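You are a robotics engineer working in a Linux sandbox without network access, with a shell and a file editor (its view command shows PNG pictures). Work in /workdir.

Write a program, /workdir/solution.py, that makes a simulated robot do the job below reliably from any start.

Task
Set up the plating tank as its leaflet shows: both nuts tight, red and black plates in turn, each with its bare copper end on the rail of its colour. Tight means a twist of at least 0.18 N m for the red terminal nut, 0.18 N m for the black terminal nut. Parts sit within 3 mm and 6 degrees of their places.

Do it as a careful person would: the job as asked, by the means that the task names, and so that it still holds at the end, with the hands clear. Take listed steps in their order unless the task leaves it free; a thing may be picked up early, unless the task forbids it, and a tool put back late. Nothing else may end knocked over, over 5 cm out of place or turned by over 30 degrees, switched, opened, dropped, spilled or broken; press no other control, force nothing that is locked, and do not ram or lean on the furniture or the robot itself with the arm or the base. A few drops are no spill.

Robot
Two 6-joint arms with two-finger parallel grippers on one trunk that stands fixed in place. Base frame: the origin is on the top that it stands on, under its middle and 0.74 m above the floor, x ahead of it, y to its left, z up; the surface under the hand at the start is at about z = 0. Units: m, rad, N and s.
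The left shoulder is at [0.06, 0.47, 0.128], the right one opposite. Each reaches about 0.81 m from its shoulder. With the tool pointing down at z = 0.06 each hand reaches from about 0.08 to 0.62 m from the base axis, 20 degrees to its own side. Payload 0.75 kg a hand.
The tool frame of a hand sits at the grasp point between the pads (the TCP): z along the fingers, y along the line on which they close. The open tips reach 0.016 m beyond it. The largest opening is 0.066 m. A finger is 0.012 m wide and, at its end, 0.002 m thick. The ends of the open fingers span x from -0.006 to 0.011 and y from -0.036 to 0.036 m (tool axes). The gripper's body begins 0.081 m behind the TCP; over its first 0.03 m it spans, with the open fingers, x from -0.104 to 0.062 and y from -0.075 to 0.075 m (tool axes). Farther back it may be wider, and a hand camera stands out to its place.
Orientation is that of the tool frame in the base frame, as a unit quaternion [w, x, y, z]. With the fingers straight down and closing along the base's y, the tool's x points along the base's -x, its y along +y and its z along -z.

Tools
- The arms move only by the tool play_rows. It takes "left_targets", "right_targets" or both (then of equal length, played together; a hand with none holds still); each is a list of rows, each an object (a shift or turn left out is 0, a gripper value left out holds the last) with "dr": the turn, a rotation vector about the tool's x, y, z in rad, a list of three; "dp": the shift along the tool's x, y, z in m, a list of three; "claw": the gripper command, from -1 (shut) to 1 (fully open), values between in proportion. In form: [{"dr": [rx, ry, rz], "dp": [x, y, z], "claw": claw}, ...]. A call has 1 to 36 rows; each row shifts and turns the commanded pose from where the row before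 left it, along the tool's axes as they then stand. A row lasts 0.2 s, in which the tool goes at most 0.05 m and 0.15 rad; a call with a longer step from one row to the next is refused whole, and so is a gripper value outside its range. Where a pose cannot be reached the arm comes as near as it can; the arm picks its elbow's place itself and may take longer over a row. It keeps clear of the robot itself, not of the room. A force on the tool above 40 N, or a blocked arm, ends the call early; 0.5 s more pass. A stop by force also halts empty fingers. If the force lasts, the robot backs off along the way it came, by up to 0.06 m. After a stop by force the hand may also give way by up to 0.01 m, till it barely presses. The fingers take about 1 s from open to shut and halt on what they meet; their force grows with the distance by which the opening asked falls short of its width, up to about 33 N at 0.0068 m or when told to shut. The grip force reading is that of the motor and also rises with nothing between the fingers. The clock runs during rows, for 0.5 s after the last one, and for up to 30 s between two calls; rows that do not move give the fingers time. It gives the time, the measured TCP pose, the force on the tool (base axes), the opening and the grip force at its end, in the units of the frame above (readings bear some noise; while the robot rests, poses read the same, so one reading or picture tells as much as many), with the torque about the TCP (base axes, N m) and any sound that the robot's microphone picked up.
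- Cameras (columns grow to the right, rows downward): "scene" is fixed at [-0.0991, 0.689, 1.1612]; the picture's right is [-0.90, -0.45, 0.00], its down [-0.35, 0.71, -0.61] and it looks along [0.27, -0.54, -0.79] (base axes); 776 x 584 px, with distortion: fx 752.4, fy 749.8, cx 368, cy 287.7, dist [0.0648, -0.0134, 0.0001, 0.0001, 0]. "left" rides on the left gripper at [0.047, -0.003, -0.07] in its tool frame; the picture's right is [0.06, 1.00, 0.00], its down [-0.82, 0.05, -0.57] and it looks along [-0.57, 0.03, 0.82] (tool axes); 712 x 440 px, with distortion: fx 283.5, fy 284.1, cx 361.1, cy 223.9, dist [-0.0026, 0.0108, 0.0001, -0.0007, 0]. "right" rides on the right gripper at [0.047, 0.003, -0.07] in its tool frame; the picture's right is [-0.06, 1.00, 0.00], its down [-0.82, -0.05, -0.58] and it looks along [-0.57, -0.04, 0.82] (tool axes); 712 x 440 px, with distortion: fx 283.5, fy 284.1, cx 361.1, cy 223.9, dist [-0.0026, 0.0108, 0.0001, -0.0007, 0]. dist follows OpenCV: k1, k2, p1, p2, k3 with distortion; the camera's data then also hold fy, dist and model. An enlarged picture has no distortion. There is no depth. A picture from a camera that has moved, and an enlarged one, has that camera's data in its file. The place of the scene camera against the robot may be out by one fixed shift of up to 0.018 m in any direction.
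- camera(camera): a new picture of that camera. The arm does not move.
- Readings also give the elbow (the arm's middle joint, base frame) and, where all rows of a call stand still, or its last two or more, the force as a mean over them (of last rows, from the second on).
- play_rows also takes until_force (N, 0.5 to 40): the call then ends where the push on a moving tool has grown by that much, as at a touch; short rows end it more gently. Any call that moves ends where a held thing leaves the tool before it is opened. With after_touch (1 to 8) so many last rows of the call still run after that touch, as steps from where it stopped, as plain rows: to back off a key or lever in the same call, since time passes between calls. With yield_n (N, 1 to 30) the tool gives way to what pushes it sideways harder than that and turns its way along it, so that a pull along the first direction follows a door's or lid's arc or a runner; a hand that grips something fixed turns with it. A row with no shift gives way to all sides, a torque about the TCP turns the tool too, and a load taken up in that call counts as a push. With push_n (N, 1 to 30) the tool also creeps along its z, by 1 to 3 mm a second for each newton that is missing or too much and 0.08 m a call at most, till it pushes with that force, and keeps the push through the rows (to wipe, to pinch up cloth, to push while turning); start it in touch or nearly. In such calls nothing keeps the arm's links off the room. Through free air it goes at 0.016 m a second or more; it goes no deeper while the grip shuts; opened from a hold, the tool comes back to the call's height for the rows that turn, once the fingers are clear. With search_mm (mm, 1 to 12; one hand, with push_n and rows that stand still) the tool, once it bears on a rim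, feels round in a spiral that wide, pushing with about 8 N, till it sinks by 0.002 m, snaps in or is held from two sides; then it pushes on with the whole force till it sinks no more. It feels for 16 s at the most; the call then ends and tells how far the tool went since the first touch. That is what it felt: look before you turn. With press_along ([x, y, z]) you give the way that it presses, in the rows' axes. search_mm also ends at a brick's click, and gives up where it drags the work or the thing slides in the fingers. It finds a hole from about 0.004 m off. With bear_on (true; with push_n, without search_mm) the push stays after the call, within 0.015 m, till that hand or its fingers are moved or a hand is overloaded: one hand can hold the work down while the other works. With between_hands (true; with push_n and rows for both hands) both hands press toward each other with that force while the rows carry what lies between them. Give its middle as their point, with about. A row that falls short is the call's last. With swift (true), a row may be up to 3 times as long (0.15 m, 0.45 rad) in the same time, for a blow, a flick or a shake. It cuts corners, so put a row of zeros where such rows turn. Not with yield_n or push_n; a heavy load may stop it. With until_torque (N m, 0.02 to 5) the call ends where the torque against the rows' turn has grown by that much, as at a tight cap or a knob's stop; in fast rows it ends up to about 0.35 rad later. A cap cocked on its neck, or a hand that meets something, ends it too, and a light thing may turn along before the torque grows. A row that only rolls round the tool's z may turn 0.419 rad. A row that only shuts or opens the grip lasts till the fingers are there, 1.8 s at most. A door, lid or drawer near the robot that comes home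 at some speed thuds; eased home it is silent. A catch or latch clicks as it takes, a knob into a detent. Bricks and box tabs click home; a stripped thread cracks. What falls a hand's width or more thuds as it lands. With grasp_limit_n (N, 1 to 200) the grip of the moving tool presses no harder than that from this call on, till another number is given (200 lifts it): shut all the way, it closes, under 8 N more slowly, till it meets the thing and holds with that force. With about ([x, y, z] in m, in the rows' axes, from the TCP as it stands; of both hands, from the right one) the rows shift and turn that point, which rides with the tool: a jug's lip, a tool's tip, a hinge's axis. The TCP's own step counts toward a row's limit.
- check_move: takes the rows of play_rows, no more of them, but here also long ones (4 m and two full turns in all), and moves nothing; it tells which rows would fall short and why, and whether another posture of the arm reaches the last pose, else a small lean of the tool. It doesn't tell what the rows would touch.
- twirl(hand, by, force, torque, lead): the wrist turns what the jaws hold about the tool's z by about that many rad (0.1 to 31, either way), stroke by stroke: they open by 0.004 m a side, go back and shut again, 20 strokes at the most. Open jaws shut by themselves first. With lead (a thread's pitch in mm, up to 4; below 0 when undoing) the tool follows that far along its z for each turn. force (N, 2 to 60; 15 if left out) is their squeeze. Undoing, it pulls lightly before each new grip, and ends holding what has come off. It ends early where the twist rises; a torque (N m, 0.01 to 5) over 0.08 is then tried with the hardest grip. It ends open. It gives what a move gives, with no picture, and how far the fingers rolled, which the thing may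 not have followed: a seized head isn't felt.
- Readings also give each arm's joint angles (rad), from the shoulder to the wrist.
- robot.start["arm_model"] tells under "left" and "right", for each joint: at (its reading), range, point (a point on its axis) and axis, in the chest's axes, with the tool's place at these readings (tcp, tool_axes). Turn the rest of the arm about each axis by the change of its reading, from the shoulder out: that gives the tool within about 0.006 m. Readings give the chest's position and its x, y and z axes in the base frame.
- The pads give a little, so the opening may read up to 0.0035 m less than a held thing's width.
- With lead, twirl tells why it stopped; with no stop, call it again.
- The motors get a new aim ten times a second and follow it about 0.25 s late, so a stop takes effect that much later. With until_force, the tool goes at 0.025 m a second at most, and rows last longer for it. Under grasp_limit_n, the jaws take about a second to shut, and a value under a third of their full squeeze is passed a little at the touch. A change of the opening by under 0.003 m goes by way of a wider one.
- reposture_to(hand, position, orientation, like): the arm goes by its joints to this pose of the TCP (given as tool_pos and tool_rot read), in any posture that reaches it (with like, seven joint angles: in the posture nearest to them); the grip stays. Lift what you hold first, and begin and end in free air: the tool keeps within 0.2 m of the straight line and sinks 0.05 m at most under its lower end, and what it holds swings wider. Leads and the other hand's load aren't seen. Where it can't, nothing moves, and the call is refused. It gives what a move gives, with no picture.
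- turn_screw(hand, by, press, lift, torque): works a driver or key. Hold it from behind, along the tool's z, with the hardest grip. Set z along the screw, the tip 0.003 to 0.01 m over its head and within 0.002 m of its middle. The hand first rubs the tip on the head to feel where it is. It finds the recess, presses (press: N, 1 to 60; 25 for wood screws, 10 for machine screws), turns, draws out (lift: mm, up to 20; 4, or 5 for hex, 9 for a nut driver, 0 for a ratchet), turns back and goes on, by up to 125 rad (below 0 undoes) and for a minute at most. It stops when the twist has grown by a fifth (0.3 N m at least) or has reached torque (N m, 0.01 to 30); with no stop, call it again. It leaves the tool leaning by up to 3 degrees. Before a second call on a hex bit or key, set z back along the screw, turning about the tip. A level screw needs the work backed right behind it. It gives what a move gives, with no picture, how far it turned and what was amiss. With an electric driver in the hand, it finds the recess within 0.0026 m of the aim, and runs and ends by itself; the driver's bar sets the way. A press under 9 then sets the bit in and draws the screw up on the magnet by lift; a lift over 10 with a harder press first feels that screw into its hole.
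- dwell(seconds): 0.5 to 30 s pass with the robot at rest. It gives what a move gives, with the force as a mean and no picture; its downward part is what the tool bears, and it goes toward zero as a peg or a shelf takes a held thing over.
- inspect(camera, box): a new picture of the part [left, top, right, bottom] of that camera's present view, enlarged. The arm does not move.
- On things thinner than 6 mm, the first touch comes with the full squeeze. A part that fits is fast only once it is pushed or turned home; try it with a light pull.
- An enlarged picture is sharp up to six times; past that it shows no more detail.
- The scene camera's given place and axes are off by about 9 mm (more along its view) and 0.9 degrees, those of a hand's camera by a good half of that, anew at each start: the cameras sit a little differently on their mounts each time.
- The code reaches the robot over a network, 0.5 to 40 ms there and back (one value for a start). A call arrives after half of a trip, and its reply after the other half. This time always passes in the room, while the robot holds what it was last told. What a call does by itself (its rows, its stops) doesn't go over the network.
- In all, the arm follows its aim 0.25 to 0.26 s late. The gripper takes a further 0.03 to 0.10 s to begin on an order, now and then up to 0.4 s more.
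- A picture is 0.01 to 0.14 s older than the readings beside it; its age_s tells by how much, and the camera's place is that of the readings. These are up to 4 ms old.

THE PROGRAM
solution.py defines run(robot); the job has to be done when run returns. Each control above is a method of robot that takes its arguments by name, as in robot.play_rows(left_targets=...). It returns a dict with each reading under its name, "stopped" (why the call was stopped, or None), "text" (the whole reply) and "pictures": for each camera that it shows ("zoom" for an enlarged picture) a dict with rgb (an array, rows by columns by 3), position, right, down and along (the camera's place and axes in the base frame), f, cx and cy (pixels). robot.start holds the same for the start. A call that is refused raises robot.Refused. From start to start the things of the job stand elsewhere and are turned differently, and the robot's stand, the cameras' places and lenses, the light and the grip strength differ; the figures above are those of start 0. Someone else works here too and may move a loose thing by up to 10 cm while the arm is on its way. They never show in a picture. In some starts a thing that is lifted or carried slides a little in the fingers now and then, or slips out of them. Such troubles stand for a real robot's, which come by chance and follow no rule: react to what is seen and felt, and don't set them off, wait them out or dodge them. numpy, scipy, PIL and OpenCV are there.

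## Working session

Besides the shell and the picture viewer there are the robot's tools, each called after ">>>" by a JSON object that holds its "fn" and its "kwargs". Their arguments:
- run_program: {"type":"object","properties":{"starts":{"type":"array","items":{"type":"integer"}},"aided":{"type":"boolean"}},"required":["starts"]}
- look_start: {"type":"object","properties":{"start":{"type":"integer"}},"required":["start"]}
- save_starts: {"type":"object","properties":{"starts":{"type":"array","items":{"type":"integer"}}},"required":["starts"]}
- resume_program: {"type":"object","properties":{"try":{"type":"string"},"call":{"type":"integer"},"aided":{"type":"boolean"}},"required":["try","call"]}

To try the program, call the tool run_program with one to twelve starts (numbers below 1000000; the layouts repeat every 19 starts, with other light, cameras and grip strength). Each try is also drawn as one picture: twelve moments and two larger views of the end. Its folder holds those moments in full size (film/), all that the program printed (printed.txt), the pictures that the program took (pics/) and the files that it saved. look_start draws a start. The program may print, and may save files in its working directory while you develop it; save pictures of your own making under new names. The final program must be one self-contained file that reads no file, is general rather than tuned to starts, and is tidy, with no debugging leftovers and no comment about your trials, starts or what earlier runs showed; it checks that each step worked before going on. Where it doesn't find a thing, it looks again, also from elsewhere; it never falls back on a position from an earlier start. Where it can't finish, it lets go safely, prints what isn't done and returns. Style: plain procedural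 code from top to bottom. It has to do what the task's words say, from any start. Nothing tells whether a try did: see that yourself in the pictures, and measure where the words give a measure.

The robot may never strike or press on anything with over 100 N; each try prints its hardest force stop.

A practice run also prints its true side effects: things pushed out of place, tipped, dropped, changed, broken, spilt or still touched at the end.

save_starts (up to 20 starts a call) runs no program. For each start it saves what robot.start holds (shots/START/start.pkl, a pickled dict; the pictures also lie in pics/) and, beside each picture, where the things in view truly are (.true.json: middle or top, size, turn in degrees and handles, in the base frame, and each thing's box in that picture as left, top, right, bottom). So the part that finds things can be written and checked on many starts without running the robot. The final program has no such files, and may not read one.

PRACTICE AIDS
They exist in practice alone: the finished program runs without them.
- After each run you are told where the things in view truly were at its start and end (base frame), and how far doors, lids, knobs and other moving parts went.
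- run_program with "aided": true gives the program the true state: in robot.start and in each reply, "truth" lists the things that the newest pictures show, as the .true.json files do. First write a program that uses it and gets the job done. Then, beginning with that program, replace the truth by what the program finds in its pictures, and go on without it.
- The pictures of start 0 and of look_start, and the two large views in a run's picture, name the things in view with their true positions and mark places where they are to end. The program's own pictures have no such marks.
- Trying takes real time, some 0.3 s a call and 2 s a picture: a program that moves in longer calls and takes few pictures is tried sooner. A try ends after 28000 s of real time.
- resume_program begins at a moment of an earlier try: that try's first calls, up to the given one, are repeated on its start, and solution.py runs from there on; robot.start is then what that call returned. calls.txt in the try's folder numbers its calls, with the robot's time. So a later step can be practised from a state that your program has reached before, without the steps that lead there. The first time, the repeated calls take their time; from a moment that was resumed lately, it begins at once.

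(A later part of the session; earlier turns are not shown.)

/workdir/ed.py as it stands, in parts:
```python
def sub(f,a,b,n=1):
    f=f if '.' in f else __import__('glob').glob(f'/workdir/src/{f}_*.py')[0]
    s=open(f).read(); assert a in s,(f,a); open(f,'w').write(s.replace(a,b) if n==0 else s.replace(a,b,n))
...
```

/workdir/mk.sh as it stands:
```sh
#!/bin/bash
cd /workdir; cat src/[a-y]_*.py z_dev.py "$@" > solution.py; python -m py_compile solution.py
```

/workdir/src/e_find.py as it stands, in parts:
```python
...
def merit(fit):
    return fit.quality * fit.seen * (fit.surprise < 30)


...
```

```bash
cd /workdir && cat src/h_move.py src/j_plan.py
```

```text
# ---------------------------------------------------------------- moving

CRUISE = 0.15
WIDE_OPEN = 66 * MM
BODY = [('blind', box(-104, 62, -75, 75, -111, -81)), ('blind', box(30, 65, -22, 22, -95, -58)),
        ('blind', box(-60, 60, -60, 60, -230, -111))]


def take_in(reply):
    """Notes the joint readings, refined by the tool's position, and the openings."""
    for arm in world.arms:
        q = np.delete(reply[arm.name + '_joint angles'], 2)
        tool, motion = chain(arm, q)
        shifts = motion[:3] + np.cross(motion[3:].T, tool[:3, 3]).T
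        arm.q = q + np.linalg.pinv(shifts) @ (reply[arm.name + '_tool_pos'] - tool[:3, 3])
        arm.opening = reply[arm.name + '_gripper_width']


def aim_for(arm, q, heading=0):
    """The aim that brings the soft joints to readings q: ahead of their sag, and of their friction where they move."""
    reach = abs(0.306 * np.sin(q[1] + 0.196) + FOREARM * np.sin(q[1] + q[2]))
    sag, friction = np.array([0, 50 * reach - 5, 11, 0, 0, 0]), np.array([5.3, 27 * reach, 8.5, 1.3, 2.5, 4])
    return q + arm.bias + (friction * heading - sag) / 1000


def lose_aim(arm):
    arm.aim, arm.synced = aim_for(arm, arm.q), False


def sync(arm):
    """Sets the arm's aim outright: rows only shift it, and a stop leaves it unknown."""
    tool = chain(arm, arm.q)[0]
    turn = Rotation.from_matrix(tool[:3, :3]).as_quat()
    arm.aim, arm.bias, arm.synced = arm.q, np.zeros(6), True
    take_in(world.robot.reposture_to(hand=arm.name, position=tool[:3, 3].tolist(), orientation=np.roll(turn, 1).tolist(),
                                     like=np.insert(arm.q, 2, 0).tolist()))


def play(arm, rows):
    for first in range(0, len(rows), 36):
        reply = world.robot.play_rows(**{arm.name + '_targets': rows[first:first + 36]})
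        take_in(reply)
        if reply['stopped']:
            lose_aim(arm)
            raise Trouble(f'the {arm.name} arm was stopped ({reply["stopped"]})')


def rows_to(arm, aim):
    """The rows that take the arm's aim to these joint angles."""
    for count in range(1 + int(abs(aim - arm.aim).max() / 0.13), 200):
        tools = [chain(arm, q)[0] for q in np.linspace(arm.aim, aim, count + 1)]
        steps = [between(a, b) for a, b in zip(tools, tools[1:])]
        if all(norm(step[:3]) < 0.04 and norm(step[3:]) < 0.14 for step in steps):
            break
    arm.aim = aim
    return [{'dp': step[:3].tolist(), 'dr': step[3:].tolist()} for step in steps]


def follow(arm, path, gain=0.6):
    """Leads the joint readings along a path, and learns a share of what they miss its end by."""
    rows, wanted, heading = [], arm.q, np.zeros(6)
    for q in path:
        moves = abs(q - wanted) > [0.0008, 0.0015, 0.0015, 0.0015, 0.0015, 0.0015]
        heading, wanted = np.where(moves, np.sign(q - wanted), heading), np.where(moves, q, wanted)
        rows += rows_to(arm, aim_for(arm, wanted, heading))
    play(arm, rows + [{}] * (len(rows) > 2))
    DEBUG('follow', arm.name, (arm.q - wanted) * 1000, heading, arm.bias * 1000)
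    if abs(arm.q - wanted).max() > 0.1:
        lose_aim(arm)
        raise Trouble(f'the {arm.name} arm did not get where it was sent')
    arm.bias = arm.bias + gain * (wanted - arm.q)


def joints_for(arm, tool):
    q = joints(arm, tool)
    if q is None:
        raise Trouble(f'a pose is out of the {arm.name} arm\'s reach')
    return q


def astray(arm, tool):
    """How far the fingertips, or the corners of what they hold, are beside where this tool pose would put them."""
    points = apply(arm.held.pose, arm.held.shape.corners) if arm.held else np.array(box(-0.02, 0.02, -0.02, 0.02, 0, 0.016))
    return norm((apply(tool_pose(arm), points) - apply(tool, points)) * [1, 1, 0.3], axis=1).max()


def settle(arm, tool, within=0.7 * MM):
    """Brings the tool to a nearby pose, by as many small corrections as the soft joints need."""
    goal = joints_for(arm, tool)
    for attempt in range(7):
        if astray(arm, tool) < within * (1 + attempt / 8):
            break
        follow(arm, np.linspace(arm.q, goal, 2 + int(astray(arm, tool) / 0.01))[1:])
    DEBUG('settle', attempt, astray(arm, tool) * 1000)


def column(arm, tool, height):
    """The joint readings from a tool pose straight up by a height, or as far as the arm reaches."""
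    path = [joints_for(arm, tool)]
    path += [joints(arm, raised(tool, h), 0.03) for h in np.linspace(0, height, 2 + int(height / 0.01))[1:]]
    return path[:[q is None for q in path + [None]].index(True)]


def rise(arm, height):
    follow(arm, column(arm, tool_pose(arm), height)[1:])


def descend(arm, tool, height, within):
    """Goes over a tool pose and then straight down to a height over it."""
    drop = tool_pose(arm)[2, 3] - tool[2, 3] - height
    if drop > 3 * MM:
        follow(arm, column(arm, raised(tool, height), drop)[::-1])
    settle(arm, raised(tool, height), within)


def lower(arm, tool, height):
    """Comes straight down to a pose from a height over it, pushing a few newtons at most; tells the height left."""
    free_bias = arm.bias
    for step in [*np.linspace(height, 0, 2 + int(height / 0.004))[1:], 0, 0]:
        follow(arm, [joints_for(arm, raised(tool, step))], gain=0.5)
        arm.bias = np.clip(arm.bias, free_bias - 0.008, free_bias + 0.008)
        left = tool_pose(arm)[2, 3] - tool[2, 3]
        DEBUG('lower', step * 1000, (tool_pose(arm)[:3, 3] - raised(tool, step)[:3, 3]) * 1000)
        if left - step > 6 * MM or (step == 0 and left < 1 * MM):
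            break
    if left > 1 * MM:
        arm.bias = free_bias
    play(arm, rows_to(arm, aim_for(arm, arm.q)))
    return left


def grip(arm, opening):
    play(arm, [{'claw': float(np.clip((opening + 0.5 * MM) / (33 * MM) - 1, -1, 1)) if opening else -1.0}, {}])


def hand_solids(opening):
    key = round(opening / MM)
    if key not in world.hands:
        world.hands[key] = make_shape(finger_solids(key, (-6, 11)) + BODY, step=50).solids
    return world.hands[key]


def obstacles(but=None):
    """Points on the edges of all known things and stands."""
    placed = [(thing.shape, world_pose(thing)) for thing in known_things() if thing.hand is None and thing is not but]
    placed += [(shape, there) for kind, shape, there in world.stands]
    leaflet = [apply(there, [(0, y, z) for y in np.arange(-0.2, 0.21, 0.02) for z in np.arange(0.02, 0.3, 0.02)])
               for shape, there in placed if shape is world.leaflet.shape]
    return np.vstack([apply(there, shape.points) for shape, there in placed] + leaflet)


def gaps(solids, placed, points):
    """For each solid: about how far the nearest of the points is, up to 30 mm."""
    local, found = apply(inv(placed), points[norm(points - placed[:3, 3], axis=1) < 0.28]), []
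    for solid in solids:
        near = local[((local > solid.corners.min(0) - 0.03) & (local < solid.corners.max(0) + 0.03)).all(1)]
        found.append((near @ solid.planes[:, :3].T + solid.planes[:, 3]).max(1).min(initial=0.03))
    return np.array(found)


def lowest(arm, tool):
    """The lowest corner of the hand and its load at a tool pose."""
    corners = apply(tool, np.vstack([solid.corners for solid in hand_solids(arm.opening)]
                                    + ([apply(arm.held.pose, arm.held.shape.corners)] if arm.held else [])))
    return corners[corners[:, 2].argmin()]


def headroom(arm, tool):
    return max(CRUISE - lowest(arm, tool)[2], 0)


def lifted(arm, q):
    """The joints with the arm swung up at the shoulder till the hand and its load pass over everything."""
    q = q.copy()
    for _ in range(3):
        low = lowest(arm, tool_pose(arm, q))
        q[1] -= max(CRUISE - low[2], 0) / max(norm((low - arm.shoulder)[:2]), 0.2)
    return q


def route(arm, start, goal):
    return [lifted(arm, q) for q in np.linspace(start, goal, 2 + int(abs(goal - start).max() / 0.06))]


def room_along(arm, path):
    points = obstacles()
    points = points[points[:, 2] > CRUISE - 0.015]
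    tools = [tool_pose(arm, q) for q in path]
    room = [gaps(hand_solids(arm.opening), tool, points).min() for tool in tools]
    return min(room + [gaps(arm.held.shape.solids, tool @ arm.held.pose, points).min() for tool in tools if arm.held])


def leave(arm):
    if not arm.synced:
        follow(arm, [lifted(arm, arm.q)])
        sync(arm)


def park(arm):
    if abs(arm.q - arm.home).max() > 0.1:
        leave(arm)
        follow(arm, route(arm, arm.q, arm.home))


def travel(arm, goal):
    """Goes up, over and down to these joint readings, with the other arm out of the way."""
    park(world.arms[arm.side > 0])
    leave(arm)
    path = route(arm, arm.q, goal)
    if room_along(arm, path) < 0.012:
        detours = [route(arm, arm.q, via) + route(arm, via, goal) for via in
                   (np.r_[(arm.q[0] + goal[0]) / 2, arm.home[1:5], roll] for roll in (arm.q[5], goal[5]))]
        path = max([path] + detours, key=lambda candidate: room_along(arm, candidate))
    for k in range(6):
        world.covariance[arm.first + k, arm.first + k] += 0.001 ** 2 * norm(goal - arm.q)
    follow(arm, path + [goal])


# ---------------------------------------------------------------- planning

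def strain(arm, tool, height):
    """The cost of a tool pose, and of the same a height over it, for an arm's reach."""
    low = joints(arm, tool, 0.08) if tool[2, 2] < -0.5 and abs(tool[2, 1]) < 0.25 else None
    high = None if low is None else joints(arm, raised(tool, height), 0.08)
    bend = 0 if high is None else min(low[2], high[2])
    return np.inf if bend < 0.5 else (max(0.85 - bend, 0, low[2] - 2.1) / 0.3) ** 2 + 20 * tool[2, 1] ** 2


def crowding(tool, opening, points):
    """The cost of how near the hand comes to the table and to these points."""
    solids = hand_solids(opening)
    room = gaps(solids, tool, points) / MM
    height = np.array([(solid.corners @ tool[2, :3]).min() + tool[2, 3] for solid in solids]) / MM
    tips = min(room[[0, 2]].min(), 12 if height[[0, 2]].min() > -3 else -3)
    others = np.delete(np.minimum(room, height - 6), [0, 2]).min() - 3
    return sum((max(12 - gap, 0) / 6) ** 2 + 8 * max(1.5 - gap, 0) for gap in (tips, others))


def around(points, there):
    return points[norm(points - there[:3, 3], axis=1) < 0.35]


def holds(thing, there, height, grasps):
    """The cheapest first: (cost, arm, grasp) for having a thing in hand at a pose and up to a height over it."""
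    points, found = around(obstacles(thing), there), {}
    for arm in world.arms:
        for index, grasp in enumerate(grasps):
            tool = there @ grasp.tool
            cost = grasp.cost + strain(arm, tool, height) + thing.failures * world.random.random()
            key = arm.name, grasp.lean if thing.round else index
            limit = found[key][0] if key in found else 50
            if cost < limit:
                cost += crowding(tool, grasp.opening, points)
            if cost < limit:
                found[key] = cost, arm, grasp
    return sorted(found.values(), key=lambda hold: hold[0])


def best_move(thing, choices, goal, height, points, limit=80, slacks=((0, 0),)):
    """Of these holds, the cheapest with which the arm also has the thing at the goal; None if there is none.

    The slacks, each (degrees, mm), say how far tipped and how far over the goal the thing may be let go.
    """
    points, best = around(points, goal), None
    for cost, arm, grasp in choices:
        for tilt, drop in slacks:
            tipped = pose(grasp.pinch) @ twist([0, 0, drop * MM, *grasp.tool[:3, 1] * tilt * DEG]) @ pose(-grasp.pinch)
            for turn in thing.turns:
                total, tool = cost + abs(tilt) / 8 + drop / 3, goal @ turn @ tipped @ grasp.tool
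                if total < limit:
                    total += strain(arm, tool, height - drop * MM)
                if total < limit:
                    total += crowding(tool, grasp.opening, points)
                if total < limit:
                    limit, best = total, Record(cost=total, arm=arm, grasp=grasp, turn=turn @ tipped, drop=drop * MM, spot=None)
    return best


def final_grasps(thing):
    """The grasps fit for the last move: a nut is held along its axis, the sparger with its ring in the camera's view."""
    return [grasp for grasp in thing.grasps if (thing.kind != 'nut' or abs(grasp.lean) <= 8)
            and (thing.kind != 'sparger' or abs(np.cos(grasp.yaw * DEG)) < 0.6)]


def direct_move(thing, choices, place):
    slacks = [(0, drop) for drop in ((0, 8, 16, 24) if thing.kind == 'probe' else (0,))]
    return best_move(thing, choices, world.tank.pose @ place, thing.entry + 12 * MM, obstacles(thing), slacks=slacks)


def free_spots(thing, rest, points):
    """Poses in a rest on the bare table, or in the rack's empty slots, each with the room around it."""
    if thing.kind == 'plate' and tilt_of(pose(rotation=rest.rotation)) == 0:
        return [(1, slot @ pose(rotation=rot_z(yaw))) for slot in world.slots for yaw in (0, np.pi)
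                if all(norm(world_pose(other)[:3, 3] - slot[:3, 3]) > 0.015 for other in known_things())]
    bare, edges = world.bare.copy(), thing.shape.points @ rest.rotation.T
    taken = np.rint((points[points[:, 2] < CRUISE] - CELLS[0, 0])[:, :2] / CELL).astype(int)
    bare[tuple(np.clip(taken, 0, np.array(bare.shape) - 1).T)] = False
    room = cv2.distanceTransform(np.pad(bare[1:-1, 1:-1], 1).astype('u1'), cv2.DIST_L2, 3) * CELL
    footprint = np.unique((edges * [1, 1, 0] / CELL / 2).round(), axis=0) * CELL * 2
    middles, spots = CELLS[::3, ::3][room[::3, ::3] > 0] - UP * edges[:, 2].min(), []
    for yaw in np.arange(0, 360, 15 if len(rest.yaws) > 1 else 360) * DEG:
        cells = np.rint((middles[:, None] + footprint @ rot_z(yaw).T - CELLS[0, 0])[..., :2] / CELL).astype(int)
        cells = np.clip(cells, 0, np.array(bare.shape) - 1)
        least = room[cells[..., 0], cells[..., 1]].min(1)
        spots += [(gap, pose(middle, rot_z(yaw) @ rest.rotation)) for gap, middle in zip(least, middles) if gap > 12 * MM]
    return spots


def relay_move(thing, rest, first, last, limit):
    """The cheapest move with one of the first holds to a spot where one of the last can take the thing anew; or None."""
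    points, ranked, best = obstacles(thing), [], None
    arms = [[arm for arm in world.arms if any(hold[1] is arm for hold in choices)] for choices in (first, last)]
    for gap, spot in free_spots(thing, rest, points):
        middle = apply(spot, thing.grasps[0].pinch)[:2]
        far = sum((max(min(norm(middle - arm.shoulder[:2]) for arm in able) - 0.47, 0) / 0.04) ** 2 for able in arms)
        cost = (max(0.03 - gap, 0) / 0.01) ** 2 + (max(0.18 - norm(middle), 0) / 0.04) ** 2
        ranked.append((far + cost + 4 * world.random.random(), cost, spot))
    slacks = [(tilt, 0) for tilt in ((0, -16, 16) if thing.kind == 'nut' and rest is thing.rests[0] else (0,))]
    for rank, cost, spot in sorted(ranked, key=lambda entry: entry[0])[:100]:
        move = best_move(thing, first, spot, thing.lift, points, limit - cost - last[0][0] - 1, slacks)
        onward = move and best_move(thing, last, spot, thing.lift, points, limit - cost - move.cost - 1)
        if onward:
            best, limit = move, move.cost + onward.cost + cost
            best.cost, best.spot, best.onward = limit, spot, onward
    return best


def plan(thing):
    """The next move of a thing: to its place or, where no arm and grasp serve both ends, to a spot on the way."""
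    def choices(grasps):
        if thing.hand:
            fit = any((grasp.lean, grasp.yaw) == (thing.hand.grasp.lean, thing.hand.grasp.yaw) for grasp in grasps)
            return [(0, thing.hand, thing.hand.grasp)] if fit or grasps is thing.grasps else []
        return holds(thing, world_pose(thing), thing.lift, grasps)

    move = direct_move(thing, choices(final_grasps(thing)), thing.place)
    if move is None or move.cost > 12:
        first = choices(thing.grasps)
        last = holds(thing, world.tank.pose @ thing.place, thing.entry + 12 * MM, final_grasps(thing))
        if first and last and thing.kind != 'probe':
            move = relay_move(thing, thing.rests[0], first, last, move.cost - 6 if move else 80) or move
        if first and last and tilt_of(world_pose(thing)) > 30 * DEG:
            righting = sorted(((grasp.cost + 8, arm, grasp) for arm in world.arms for grasp in thing.grasps
                               if abs(grasp.lean) <= 48 and not (thing.round and grasp.yaw)), key=lambda hold: hold[0])
            for rest in thing.rests[1:]:
                move = relay_move(thing, rest, first, righting, move.cost - 6 if move else 80) or move
    if move is None:
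        raise Trouble(f'no arm can bring the {thing.name} to its place')
    return move


def share_places(plates):
    """Gives like plates their places so that as many as possible are within the reach of one arm."""
    places = [plate.place for plate in plates]
    costs = np.full((len(plates), len(plates)), 100.0)
    for row, plate in enumerate(plates):
        choices = [] if plate.pose is None else holds(plate, world_pose(plate), plate.lift, plate.grasps)
        for col, place in enumerate(places):
            move = direct_move(plate, choices, place)
            costs[row, col] = move.cost if move else 100
    for row, col in zip(*linear_sum_assignment(costs ** 2)):
        plates[row].place = places[col]
```

```bash
cd /workdir && cat src/k_steps.py z_dev.py z_e8.py sv.py t22.py ed.py
```

```text
# ---------------------------------------------------------------- picking and putting

def pinch_frame(grasp):
    return pose(grasp.pinch, grasp.tool[:3, :3])


def play_in_pads(thing, grasp, shift_mm, turn_deg, squared=0.1):
    """The covariance of a held thing that may slide and swivel between the pads, and hardly move across them."""
    frame, spin = adjoint(pinch_frame(grasp)), 1 if thing.kind == 'sparger' else squared
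    return frame @ spread(shift_mm * np.array([1, squared, 1]), turn_deg * np.array([squared, 1, spin])) @ frame.T


def take_hold(thing, arm, grasp):
    """Notes a thing as held: the pads have centred and squared it."""
    meant = inv(grasp.tool) @ pinch_frame(grasp)
    off = between(meant, inv(tool_pose(arm)) @ thing.pose @ pinch_frame(grasp)) * [1, 0, 1, 0, 1, thing.kind == 'sparger']
    set_pose(thing, meant @ twist(off) @ inv(pinch_frame(grasp)), play_in_pads(thing, grasp, 1.5, 2, 0.3), hand=arm)
    arm.held, arm.grasp = thing, grasp


def sight(view, thing, doubts, least_quality):
    """Updates a thing from a picture, with the least of these added doubts that lets it fit well; tells if it did."""
    covariance, best = world.covariance, None
    for level, doubt in enumerate(doubts):
        world.covariance = covariance.copy()
        loosen(thing, doubt)
        fit = measure(view, thing, tries=3 * level)
        DEBUG("sight", thing.name, level, fit.quality, fit.seen, fit.surprise, (getattr(fit, 'delta', np.zeros(6))*1000).round(1), (np.sqrt(np.diag(fit.covariance))*1000).round())
        if best is None or merit(fit) > 1.2 * merit(best):
            best, loosened = fit, world.covariance
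        if (best.quality > 0.8 and merit(best)) or fit.shown < thing.least_seen / 3:
            break
    found = best.quality > least_quality and best.seen > thing.least_seen / 3 and merit(best) > 0
    world.covariance = loosened if found else covariance
    if found:
        absorb(best, best.jacobian, best.covariance)
    return found or (thing is world.tank and best.shown < thing.least_seen)


def sight_still(view, thing):
    """Updates a thing that should be lying still; it is lost if the picture does not show it near its place."""
    turning = {'nut': 4, 'tank': 0.3}.get(thing.kind, 1)
    doubts = [spread(shift, turn * turning) for shift, turn in ((0.2, 0.15), (2, 1), (5, 3))]
    if not sight(view, thing, doubts, 0.75 * thing.least_quality):
        thing.pose = None
        raise Trouble(f'the {thing.name} is not where it was')


def sight_held(view, arm):
    """Updates the held thing, which may have slid in the fingers or out of them."""
    thing, grasp = arm.held, arm.grasp
    if arm.opening < 2 * MM:
        arm.held = thing.pose = thing.hand = None
        raise Trouble(f'the {thing.name} has slipped out of the fingers')
    doubts = [play_in_pads(thing, grasp, *doubt) for doubt in ((0.4, 0.6, 0.2), (2, 4, 0.4), (5, 12, 0.3))]
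    if not sight(view, thing, doubts, 0.35):
        raise Trouble(f'the {thing.name} does not show in the fingers as it should')
    slid = between(pinch_frame(grasp), grasp.tool @ thing.pose @ pinch_frame(grasp))
    DEBUG('slid', slid * 1000)
    if norm(slid[:3]) > 5 * MM or norm(slid[3:5]) > 8 * DEG:
        arm.grasp = Record(**{**vars(grasp), 'tool': inv(thing.pose)})
        raise Trouble(f'the {thing.name} has slid in the fingers')


def over_top(thing, there, tool):
    """How far over a tool pose the fingertips are clear of a thing's top."""
    return apply(there, thing.shape.corners)[:, 2].max() - apply(tool, box(-0.006, 0.011, 0, 0, 0.016, 0.016))[:, 2].min() + 0.005


def pick(thing, arm, grasp):
    grip(arm, grasp.opening)
    tool = world_pose(thing) @ grasp.tool
    clear = over_top(thing, world_pose(thing), tool)
    travel(arm, column(arm, tool, max(headroom(arm, tool), clear + 0.06))[-1])
    sight_still(take_view(arm), thing)
    for height in (clear + 0.03, clear):
        descend(arm, world_pose(thing) @ grasp.tool, height, 1.5 * MM)
        sight_still(take_view(arm), thing)
    there = world_pose(thing)
    settle(arm, raised(there @ grasp.tool, clear), 1 * MM)
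    if lower(arm, there @ grasp.tool, clear) > 3 * MM:
        raise Trouble(f'the fingers were held up over the {thing.name}')
    grip(arm, 0)
    DEBUG('gripped', thing.name, arm.opening * 1000, grasp.width * 1000, between(there @ grasp.tool, tool_pose(arm)) * 1000)
    if not -3.5 * MM < arm.opening - grasp.width < 1.5 * MM:
        raise Trouble(f'the fingers did not close on the {thing.name}')
    if thing.kind == 'plate' and not thing.seated and tilt_of(there) < 10 * DEG:
        world.slots.append(there)
    thing.pose = thing.origin = there
    take_hold(thing, arm, grasp)
    rise(arm, thing.lift)
    rise(arm, headroom(arm, tool_pose(arm)))
    sight_held(take_view(arm), arm)


def target_of(thing, move):
    return (world.tank.pose @ thing.place if move.spot is None else move.spot) @ move.turn


def tool_for(thing, move):
    return pose(move.nudge) @ target_of(thing, move) @ inv(thing.pose)


def check_aim(thing, move):
    """Looks at the held thing and at what it is to go into."""
    view = take_view(move.arm)
    sight_held(view, move.arm)
    if move.spot is None:
        sight_still(view, world.tank)
        for other in known_things():
            if other.seated and other.kind == 'rail':
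                track(view, other)


def line_up(thing, move, height):
    """Brings the held thing to a height over its target, till a picture shows it in line."""
    for attempt in range(4):
        descend(move.arm, tool_for(thing, move), height, 0.6 * MM)
        check_aim(thing, move)
        DEBUG('line_up', thing.name, height * 1000, astray(move.arm, raised(tool_for(thing, move), height)) * 1000)
        if astray(move.arm, raised(tool_for(thing, move), height)) < 0.9 * MM:
            return


def bring(thing, move, carry):
    """Carries the held thing to its target and lowers it till it stands; tells how far over the target that is."""
    arm, past = move.arm, 4 * MM if move.spot is None else 8 * MM
    entry = thing.entry - move.drop if move.spot is None or thing.kind == 'plate' else 4 * MM
    if carry:
        tool = tool_for(thing, move)
        travel(arm, column(arm, tool, max(headroom(arm, tool), entry + 0.04))[-1])
        check_aim(thing, move)
        if headroom(arm, tool) > entry + 0.06 or thing.kind == 'nut':
            descend(arm, tool_for(thing, move), entry + 0.025, 2 * MM)
            check_aim(thing, move)
    height = entry + 6 * MM
    line_up(thing, move, height)
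    if thing.kind == 'plate':
        left = lower(arm, raised(tool_for(thing, move), 0.014), height - 0.014)
        if left > 3 * MM:
            return left + 0.014
        height = 0.014
        line_up(thing, move, height)
    if move.drop:
        past = 0
    return lower(arm, raised(tool_for(thing, move), -past), height + past) - past


def let_go(thing, move):
    """Opens the fingers, takes them up and looks at where the thing has come to rest."""
    arm, there = move.arm, raised(world_pose(thing), -move.drop)
    grip(arm, move.grasp.opening)
    arm.held = None
    if move.spot is None:
        set_pose(thing, inv(world.tank.pose) @ there, spread(1, 1.5), seated=True)
    else:
        set_pose(thing, move.spot @ move.turn if thing.kind != 'nut' else move.spot, spread(3, 4))
    rise(arm, over_top(thing, there, tool_pose(arm)) + 0.03)
    view = take_view(arm)
    rise(arm, headroom(arm, tool_pose(arm)))
    if move.spot is None:
        sight_still(view, world.tank)
    sight_still(view, thing)


def misplacement(thing):
    """How far a seated thing is from its place: mm and degrees."""
    offs = [between(thing.place @ turn, thing.pose) for turn in thing.turns]
    off = min(offs, key=lambda off: norm(off[3:]))
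    middle = thing.shape.corners.mean(0)
    return norm(off[:3] + np.cross(off[3:], middle)) / MM, norm(off[3:5] if thing.round else off[3:]) / DEG


def tighten(thing, arm):
    for k in range(3):
        reply = world.robot.twirl(hand=arm.name, by=31, torque=0.25, lead=1.0)
        take_in(reply)
        DEBUG('twirl', reply['text'])
        if 'twist' in reply['text']:
            break
    lose_aim(arm)


def put(thing, move):
    """Lowers the held thing into its target; where it jams, it is lifted and tried again a little to one side."""
    for attempt in range(5):
        move.nudge = rot_z(2.2 * attempt) @ [1.2 * MM * (attempt > 1), 0, 0]
        left = bring(thing, move, carry=attempt == 0)
        DEBUG('left', thing.name, left * 1000, between(target_of(thing, move), world_pose(thing)) * 1000)
        if left < (3 * MM if move.spot is None else 6 * MM) + 6 * MM * (thing.kind == 'nut' and move.spot is None):
            return
        rise(move.arm, max(thing.entry + 12 * MM - left, 8 * MM))
    raise Trouble(f'the {thing.name} does not go in')


def advance(thing):
    """Takes a thing one move nearer to its place."""
    if thing.pose is None or world.tank.pose is None:
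        survey()
        if thing.pose is None:
            raise Trouble(f'the {thing.name} is not to be seen')
    CHECKPOINT(thing.name)
    move = plan(thing)
    DEBUG('plan', thing.name, move.arm.name, move.grasp.lean, move.grasp.yaw, move.cost, 'direct' if move.spot is None else move.spot[:3, 3] * 1000)
    if not thing.hand:
        pick(thing, move.arm, move.grasp)
    put(thing, move)
    if thing.kind == 'nut' and move.spot is None:
        CHECKPOINT(thing.name + ' on stud')
        take_view(move.arm)
        tighten(thing, move.arm)
    let_go(thing, move)
    if move.spot is None:
        shift, turn = misplacement(thing)
        DEBUG('placed', thing.name, shift, turn, between(thing.place, thing.pose) * 1000)
        if (shift > 2.6 or turn > 5) and thing.kind != 'nut':
            raise Trouble(f'the {thing.name} is {shift:.0f} mm and {turn:.0f} degrees off its place')
        thing.done = True


def back_off():
    """Takes both hands up out of the work; empty fingers open a little first."""
    for arm in world.arms:
        if headroom(arm, tool_pose(arm)) > 0.01:
            if not arm.held:
                grip(arm, arm.opening + 6 * MM)
            rise(arm, headroom(arm, tool_pose(arm)))


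def install(thing):
    for attempt in range(5):
        try:
            advance(thing)
        except Trouble as trouble:
            print(f'Trying again: {trouble}.')
            DEBUG('TROUBLE', str(trouble))
            thing.failures += 1
            back_off()
        if thing.done or thing.failures > 2:
            return


import pickle, time, os, copy
np.set_printoptions(precision=4, suppress=True, linewidth=200)
LOGF=None; DEV=Record(calls=0,t=0,pics=0)
def DEBUG(tag,*a):
    global LOGF
    if LOGF is None: LOGF=open('debug.txt','w',buffering=1)
    print(tag,*[(np.round(x,2) if np.ndim(x)==0 else np.round(x,1)) if not isinstance(x,str) else x for x in a],file=LOGF)
class Counter:
    def __init__(s,r): s.r=r; s.start=r.start; s.Refused=r.Refused
    def __getattr__(s,n):
        def call(**k):
            out=getattr(s.r,n)(**k); DEV.calls+=1; DEV.t=out.get('t',DEV.t); DEV.last=out
            if out.get('stopped'): DEBUG('STOP',n,DEV.calls,out['text'][:300])
            return out
        return call
def STATE():
    ix=lambda x,L: None if x is None else [x is y for y in L].index(True)
    return dict(cov=world.covariance.astype('f8'),slots=list(world.slots),stands=[(k,s.corners,m) for k,s,m in world.stands[3:]],
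      things=[dict(pose=t.pose,hand=ix(t.hand,world.arms),seated=t.seated,done=t.done,place=t.place,failures=t.failures) for t in world.things],
      arms=[{k:(ix(v,world.things) if k=='held' else v) for k,v in vars(a).items()} for a in world.arms],bare=None if world.bare is None else np.packbits(world.bare),calls=DEV.calls)
def RESTORE(S):
    world.covariance=S['cov'].copy(); world.slots=list(S['slots']); world.stands=world.stands[:3]+[(k,make_shape([('white',c/MM)]),m) for k,c,m in S['stands']]
    world.bare=None if S['bare'] is None else np.unpackbits(S['bare'])[:CELLS[...,0].size].reshape(CELLS.shape[:2])>0
    for t,d in zip(world.things,S['things']):
        vars(t).update(d); t.hand=None if d['hand'] is None else world.arms[d['hand']]
    for a,d in zip(world.arms,S['arms']):
        vars(a).update(d); a.held=None if d['held'] is None else world.things[d['held']]
    DEV.calls=S['calls']
def CHECKPOINT(name):
    DEBUG('=====',name,'call',DEV.calls,'t',DEV.t,'cpu',time.process_time()); os.makedirs('st',exist_ok=True); pickle.dump(STATE(),open(f'st/c{DEV.calls}.pkl','wb'))
_take_view=take_view
def take_view(arm,crop=WIDE_BOX):
    v=_take_view(arm,crop); DEV.pics+=1; os.makedirs('st',exist_ok=True); DEBUG('view',DEV.pics,arm.name,'call',DEV.calls,tool_pose(arm)[:3,3]*1000)
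    pickle.dump(dict(S=STATE(),arm=arm.name,q=v.q,opening=arm.opening,f=v.f,c=v.centre,png=cv2.imencode('.png',v.image.astype('u1'))[1]),open(f'st/v{DEV.pics}.pkl','wb'))
    return v
def run(robot):
    set_up(Counter(robot))
    survey()
    by={t.name:t for t in world.things}
    DEBUG('missing',*[t.name for t in world.things if t.pose is None])
    for g in [['sparger'],['red rail','black rail'],['red nut','black nut'],[f'red plate {k}' for k in (1,2,3,4)],[f'black plate {k}' for k in (1,2,3)],['heater','probe','thermometer']]:
        ts=[by[n] for n in g]
        if ts[0].kind=='plate': share_places(ts)
        for t in ts:
            install(t)
            if t.hand: return
            if t.kind=='nut' and not t.done and t.seated: t.done=True
    for arm in world.arms: park(arm)
# python sv.py run n1 n2 ... : overlays (green = estimate after this view, magenta = before)
from off import *
import off
_dbg=DEBUG; exec(open('/workdir/z_dev.py').read().split('_take_view=')[0],vars(off)); off.DEBUG=_dbg
from off import STATE,RESTORE
_start=None
def rundir(r): return r if '/' in r else sorted(glob.glob(f'/workdir/runs/*_start{r}'))[-1]
def fresh():
    global _start
    _start=_start or pickle.load(open('/workdir/shots/0/start.pkl','rb')); set_up(Record(start=_start))
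def loadv(r,n,after=False):
    d=rundir(r); D=pickle.load(open(f'{d}/st/v{n}.pkl','rb'))
    if not hasattr(world,'arms'): fresh()
    RESTORE(D['S']); arm=world.arms[D['arm']=='right']
    return mkview(arm,D['q'],D['opening'],cv2.imdecode(D['png'],1),D['f'],D['c'])
def loadc(r,n):
    if not hasattr(world,'arms'): fresh()
    RESTORE(pickle.load(open(f'{rundir(r)}/st/c{n}.pkl','rb')))
def named(n): return [t for t in world.things if t.name==n][0]
if __name__=='__main__':
    ims=[]; r=None; z=1; cols=2
    for a in sys.argv[1:]:
        if a.startswith('s'): r=a[1:]; continue
        if a.startswith('runs'): r=a; continue
        if a.startswith('z'): z=float(a[1:]); continue
        if a.startswith('c'): cols=int(a[1:]); continue
        v=loadv(r,int(a)); im=overlay(v,known_things(),z=z); cv2.putText(im,f'{r[-6:]}:{a}',(5,18),0,.6,(0,255,255),2); ims.append(im)
    h,w=max(i.shape[0] for i in ims),max(i.shape[1] for i in ims)
    sheet([cv2.copyMakeBorder(i,0,h-i.shape[0],0,w-i.shape[1],0) for i in ims],cols=min(cols,len(ims)))
from sv import *
import off
for f in ['sight','track','slid']: VERB.add(f)
r,n=sys.argv[1:3]; v=loadv(r,int(n)); arm=v.arm
for a in sys.argv[3:]:
    try:
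        t0=time.time()
        if a=='held': sight_held(v,arm)
        else: sight_still(v,named(a))
        print('t',time.time()-t0)
    except Trouble as e: print(e)
sheet([overlay(v,known_things(),z=1.5)],cols=1)
def sub(f,a,b,n=1):
    f=f if '.' in f else __import__('glob').glob(f'/workdir/src/{f}_*.py')[0]
    s=open(f).read(); assert a in s,(f,a); open(f,'w').write(s.replace(a,b) if n==0 else s.replace(a,b,n))
def redef(f,name,text):
    """replace a top-level def"""
    import re
    f=f if '.' in f else __import__('glob').glob(f'/workdir/src/{f}_*.py')[0]
    s=open(f).read(); m=re.search(r'^def %s\(.*?(?=^\S|\Z)'%name,s,re.S|re.M)
    m=re.compile(r'^def %s\([^\n]*\n(?:(?:[ \t][^\n]*)?\n)*'%name,re.M).search(s); assert m,name
    open(f,'w').write(s[:m.start()]+(text.strip('\n')+'\n\n\n' if text.strip() else '')+s[m.end():])
```

```bash
cd /workdir && python - <<'E'
from ed import *
sub('k',"if best is None or merit(fit) > 1.2 * merit(best):","if best is None or (merit(fit) > 1.2 * merit(best) and (fit.seen > 1.12 * best.seen or not merit(best))):")
E
./mk.sh z_e8.py
```

```text
(no output)
```

>>> {"fn": "run_program", "kwargs": {"starts": [0,5,1]}}

```text
start 0: the program ran to its end; ended at 457 s after 292 calls; force stops 0; side effects: pt nut red is still touched; picture: runs/017_start0/film.png
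truly, at the start (base frame, m): plating tank middle [0.268, -0.053, 0.054], turned -153.0 degrees; air sparger middle [0.319, 0.217, 0.069], turned 0.0 degrees; red bus rail middle [0.369, 0.367, 0.016], turned -159.0 degrees; black bus rail middle [0.355, 0.287, 0.023], turned 0.0 degrees; anode plate middle [0.365, -0.237, 0.062], turned -114.0 degrees; cathode plate middle [0.312, -0.354, 0.062], turned -114.0 degrees; anode plate middle [0.351, -0.266, 0.062], turned -114.0 degrees; cathode plate middle [0.299, -0.383, 0.062], turned -114.0 degrees; anode plate middle [0.338, -0.295, 0.062], turned -114.0 degrees; cathode plate middle [0.286, -0.412, 0.062], turned -114.0 degrees; anode plate middle [0.325, -0.325, 0.062], turned -114.0 degrees; immersion heater middle [0.395, 0.145, 0.053], turned -90.0 degrees; stem thermometer middle [0.34, 0.145, 0.053], turned -90.0 degrees; reference probe middle [0.29, 0.145, 0.053], turned -90.0 degrees; red terminal nut middle [0.468, 0.112, 0.009], turned 66.0 degrees; black terminal nut middle [0.53, 0.209, 0.009], turned -104.0 degrees
truly, at the end (base frame, m): plating tank middle [0.268, -0.053, 0.054], turned -153.0 degrees; air sparger middle [0.269, -0.054, 0.077], turned -154.0 degrees; red bus rail middle [0.29, -0.099, 0.103], turned 27.0 degrees; black bus rail middle [0.246, -0.008, 0.103], turned 27.0 degrees; anode plate middle [0.365, -0.237, 0.062], turned -114.0 degrees; cathode plate middle [0.312, -0.354, 0.062], turned -114.0 degrees; anode plate middle [0.351, -0.266, 0.062], turned -114.0 degrees; cathode plate middle [0.299, -0.383, 0.062], turned -114.0 degrees; anode plate middle [0.338, -0.295, 0.062], turned -114.0 degrees; cathode plate middle [0.286, -0.412, 0.062], turned -114.0 degrees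; anode plate middle [0.325, -0.325, 0.062], turned -114.0 degrees; immersion heater middle [0.395, 0.145, 0.053], turned -90.0 degrees; stem thermometer middle [0.34, 0.145, 0.053], turned -90.0 degrees; reference probe middle [0.29, 0.145, 0.053], turned -90.0 degrees; red terminal nut middle [0.163, 0.059, 0.161], turned 75.0 degrees; black terminal nut middle [0.53, 0.209, 0.009], turned -104.0 degrees
Trying again: the sparger has slid in the fingers.
Trying again: the sparger is 3 mm and 0 degrees off its place.
Trying again: the red nut does not show in the fingers as it should.
Trying again: the red nut does not show in the fingers as it should.
Trying again: the red nut does not show in the fingers as it should.

start 5: the program crashed; ended at 680 s after 322 calls; force stops 0; side effects: none; picture: runs/017_start5/film.png
truly, at the start (base frame, m): plating tank middle [0.19, 0.135, 0.054], turned 168.0 degrees; air sparger middle [0.315, 0.421, 0.069], turned 6.0 degrees; red bus rail middle [0.274, 0.581, 0.012], turned -142.0 degrees; black bus rail middle [0.343, 0.494, 0.023], turned 6.0 degrees; anode plate middle [0.337, -0.017, 0.062], turned -101.0 degrees; cathode plate middle [0.311, -0.142, 0.062], turned -101.0 degrees; anode plate middle [0.33, -0.048, 0.062], turned -101.0 degrees; cathode plate middle [0.305, -0.174, 0.062], turned -101.0 degrees; anode plate middle [0.324, -0.08, 0.062], turned -101.0 degrees; cathode plate middle [0.299, -0.205, 0.062], turned -101.0 degrees; anode plate middle [0.318, -0.111, 0.062], turned -101.0 degrees; immersion heater middle [0.398, 0.357, 0.053], turned -84.0 degrees; stem thermometer middle [0.343, 0.351, 0.053], turned -84.0 degrees; reference probe middle [0.293, 0.346, 0.053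], turned -84.0 degrees; red terminal nut middle [0.407, 0.104, 0.009], turned 164.0 degrees; black terminal nut middle [0.409, 0.192, 0.009], turned 142.0 degrees
truly, at the end (base frame, m): plating tank middle [0.189, 0.135, 0.054], turned 168.0 degrees; air sparger middle [0.191, 0.135, 0.077], turned 168.0 degrees; red bus rail middle [0.178, 0.086, 0.103], turned 168.0 degrees; black bus rail middle [0.199, 0.184, 0.103], turned -12.0 degrees; anode plate middle [0.337, -0.017, 0.062], turned -101.0 degrees; cathode plate middle [0.311, -0.142, 0.062], turned -101.0 degrees; anode plate middle [0.33, -0.048, 0.062], turned -101.0 degrees; cathode plate middle [0.305, -0.174, 0.062], turned -101.0 degrees; anode plate middle [0.324, -0.08, 0.062], turned -101.0 degrees; cathode plate middle [0.299, -0.205, 0.062], turned -101.0 degrees; anode plate middle [0.318, -0.111, 0.062], turned -101.0 degrees; immersion heater middle [0.398, 0.357, 0.053], turned -84.0 degrees; stem thermometer middle [0.343, 0.351, 0.053], turned -84.0 degrees; reference probe middle [0.293, 0.346, 0.053], turned -84.0 degrees; red terminal nut middle [0.077, 0.108, 0.115], turned 15.0 degrees; black terminal nut middle [0.098, 0.206, 0.115], turned -157.0 degrees
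Trying again: the sparger is 3 mm and 0 degrees off its place.
Trying again: a pose is out of the left arm's reach.
Traceback (most recent call last):
  File "solution.py", line 1461, in install
    advance(thing)
    ~~~~~~~^^^^^^^
  File "solution.py", line 1440, in advance
    let_go(thing, move)
    ~~~~~~^^^^^^^^^^^^^
  File "solution.py", line 1386, in let_go
    rise(arm, over_top(thing, there, tool_pose(arm)) + 0.03)
    ~~~~^^^^^^^^^^^^^^^^^^^^^^^^^^^^^^^^^^^^^^^^^^^^^^^^^^^^
  File "solution.py", line 915, in rise
    follow(arm, column(arm, tool_pose(arm), height)[1:])
                ~~~~~~^^^^^^^^^^^^^^^^^^^^^^^^^^^^^
  File "solution.py", line 909, in column
    path = [joints_for(arm, tool)]
            ~~~~~~~~~~^^^^^^^^^^^
  File "solution.py", line 887, in joints_for
    raise Trouble(f'a pose is out of the {arm.name} arm\'s reach')
<run_path>.Trouble: a pose is out of the left arm's reach

During handling of the above exception, another exception occurred:

Traceback (most recent call last):
  File "solution.py", line 1515, in run
    install(t)
    ~~~~~~~^^^
  File "solution.py", line 1466, in install
    back_off()
    ~~~~~~~~^^
  File "solution.py", line 1455, in back_off
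    rise(arm, headroom(arm, tool_pose(arm)))
    ~~~~^^^^^^^^^^^^^^^^^^^^^^^^^^^^^^^^^^^^
  File "solution.py", line 915, in rise
    follow(arm, column(arm, tool_pose(arm), height)[1:])
                ~~~~~~^^^^^^^^^^^^^^^^^^^^^^^^^^^^^
  File "solution.py", line 909, in column
    path = [joints_for(arm, tool)]
            ~~~~~~~~~~^^^^^^^^^^^
  File "solution.py", line 887, in joints_for
    raise Trouble(f'a pose is out of the {arm.name} arm\'s reach')
<run_path>.Trouble: a pose is out of the left arm's reach

start 1: the program ran to its end; ended at 293 s after 174 calls; force stops 0; side effects: pt sparger is still touched; picture: runs/017_start1/film.png
truly, at the start (base frame, m): plating tank middle [0.339, -0.001, 0.054], turned 115.0 degrees; air sparger middle [0.269, 0.267, 0.069], turned 0.0 degrees; red bus rail middle [0.377, 0.441, 0.007], turned -164.0 degrees; black bus rail middle [0.305, 0.337, 0.023], turned 0.0 degrees; anode plate middle [0.275, -0.188, 0.062], turned -96.0 degrees; cathode plate middle [0.262, -0.316, 0.062], turned -96.0 degrees; anode plate middle [0.272, -0.22, 0.062], turned -96.0 degrees; cathode plate middle [0.259, -0.348, 0.062], turned -96.0 degrees; anode plate middle [0.268, -0.252, 0.062], turned -96.0 degrees; cathode plate middle [0.256, -0.38, 0.062], turned -96.0 degrees; anode plate middle [0.265, -0.284, 0.062], turned -96.0 degrees; immersion heater middle [0.345, 0.195, 0.053], turned -90.0 degrees; stem thermometer middle [0.29, 0.195, 0.053], turned -90.0 degrees; reference probe middle [0.24, 0.195, 0.053], turned -90.0 degrees; red terminal nut middle [0.223, 0.396, 0.017], turned 147.0 degrees; black terminal nut middle [0.484, 0.358, 0.009], turned 95.0 degrees
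truly, at the end (base frame, m): plating tank middle [0.339, -0.001, 0.054], turned 115.0 degrees; air sparger middle [0.339, -0.004, 0.222], turned 115.0 degrees; red bus rail middle [0.377, 0.441, 0.007], turned -164.0 degrees; black bus rail middle [0.305, 0.337, 0.023], turned 0.0 degrees; anode plate middle [0.275, -0.188, 0.062], turned -96.0 degrees; cathode plate middle [0.262, -0.316, 0.062], turned -96.0 degrees; anode plate middle [0.272, -0.22, 0.062], turned -96.0 degrees; cathode plate middle [0.259, -0.348, 0.062], turned -96.0 degrees; anode plate middle [0.268, -0.252, 0.062], turned -96.0 degrees; cathode plate middle [0.256, -0.38, 0.062], turned -96.0 degrees; anode plate middle [0.265, -0.284, 0.062], turned -96.0 degrees; immersion heater middle [0.345, 0.195, 0.053], turned -90.0 degrees; stem thermometer middle [0.29, 0.195, 0.053], turned -90.0 degrees; reference probe middle [0.24, 0.195, 0.053], turned -90.0 degrees; red terminal nut middle [0.223, 0.396, 0.017], turned 147.0 degrees; black terminal nut middle [0.484, 0.358, 0.009], turned 95.0 degrees
Trying again: the sparger has slid in the fingers.
Trying again: the sparger is 3 mm and 1 degrees off its place.
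Trying again: the sparger has slid in the fingers.
```

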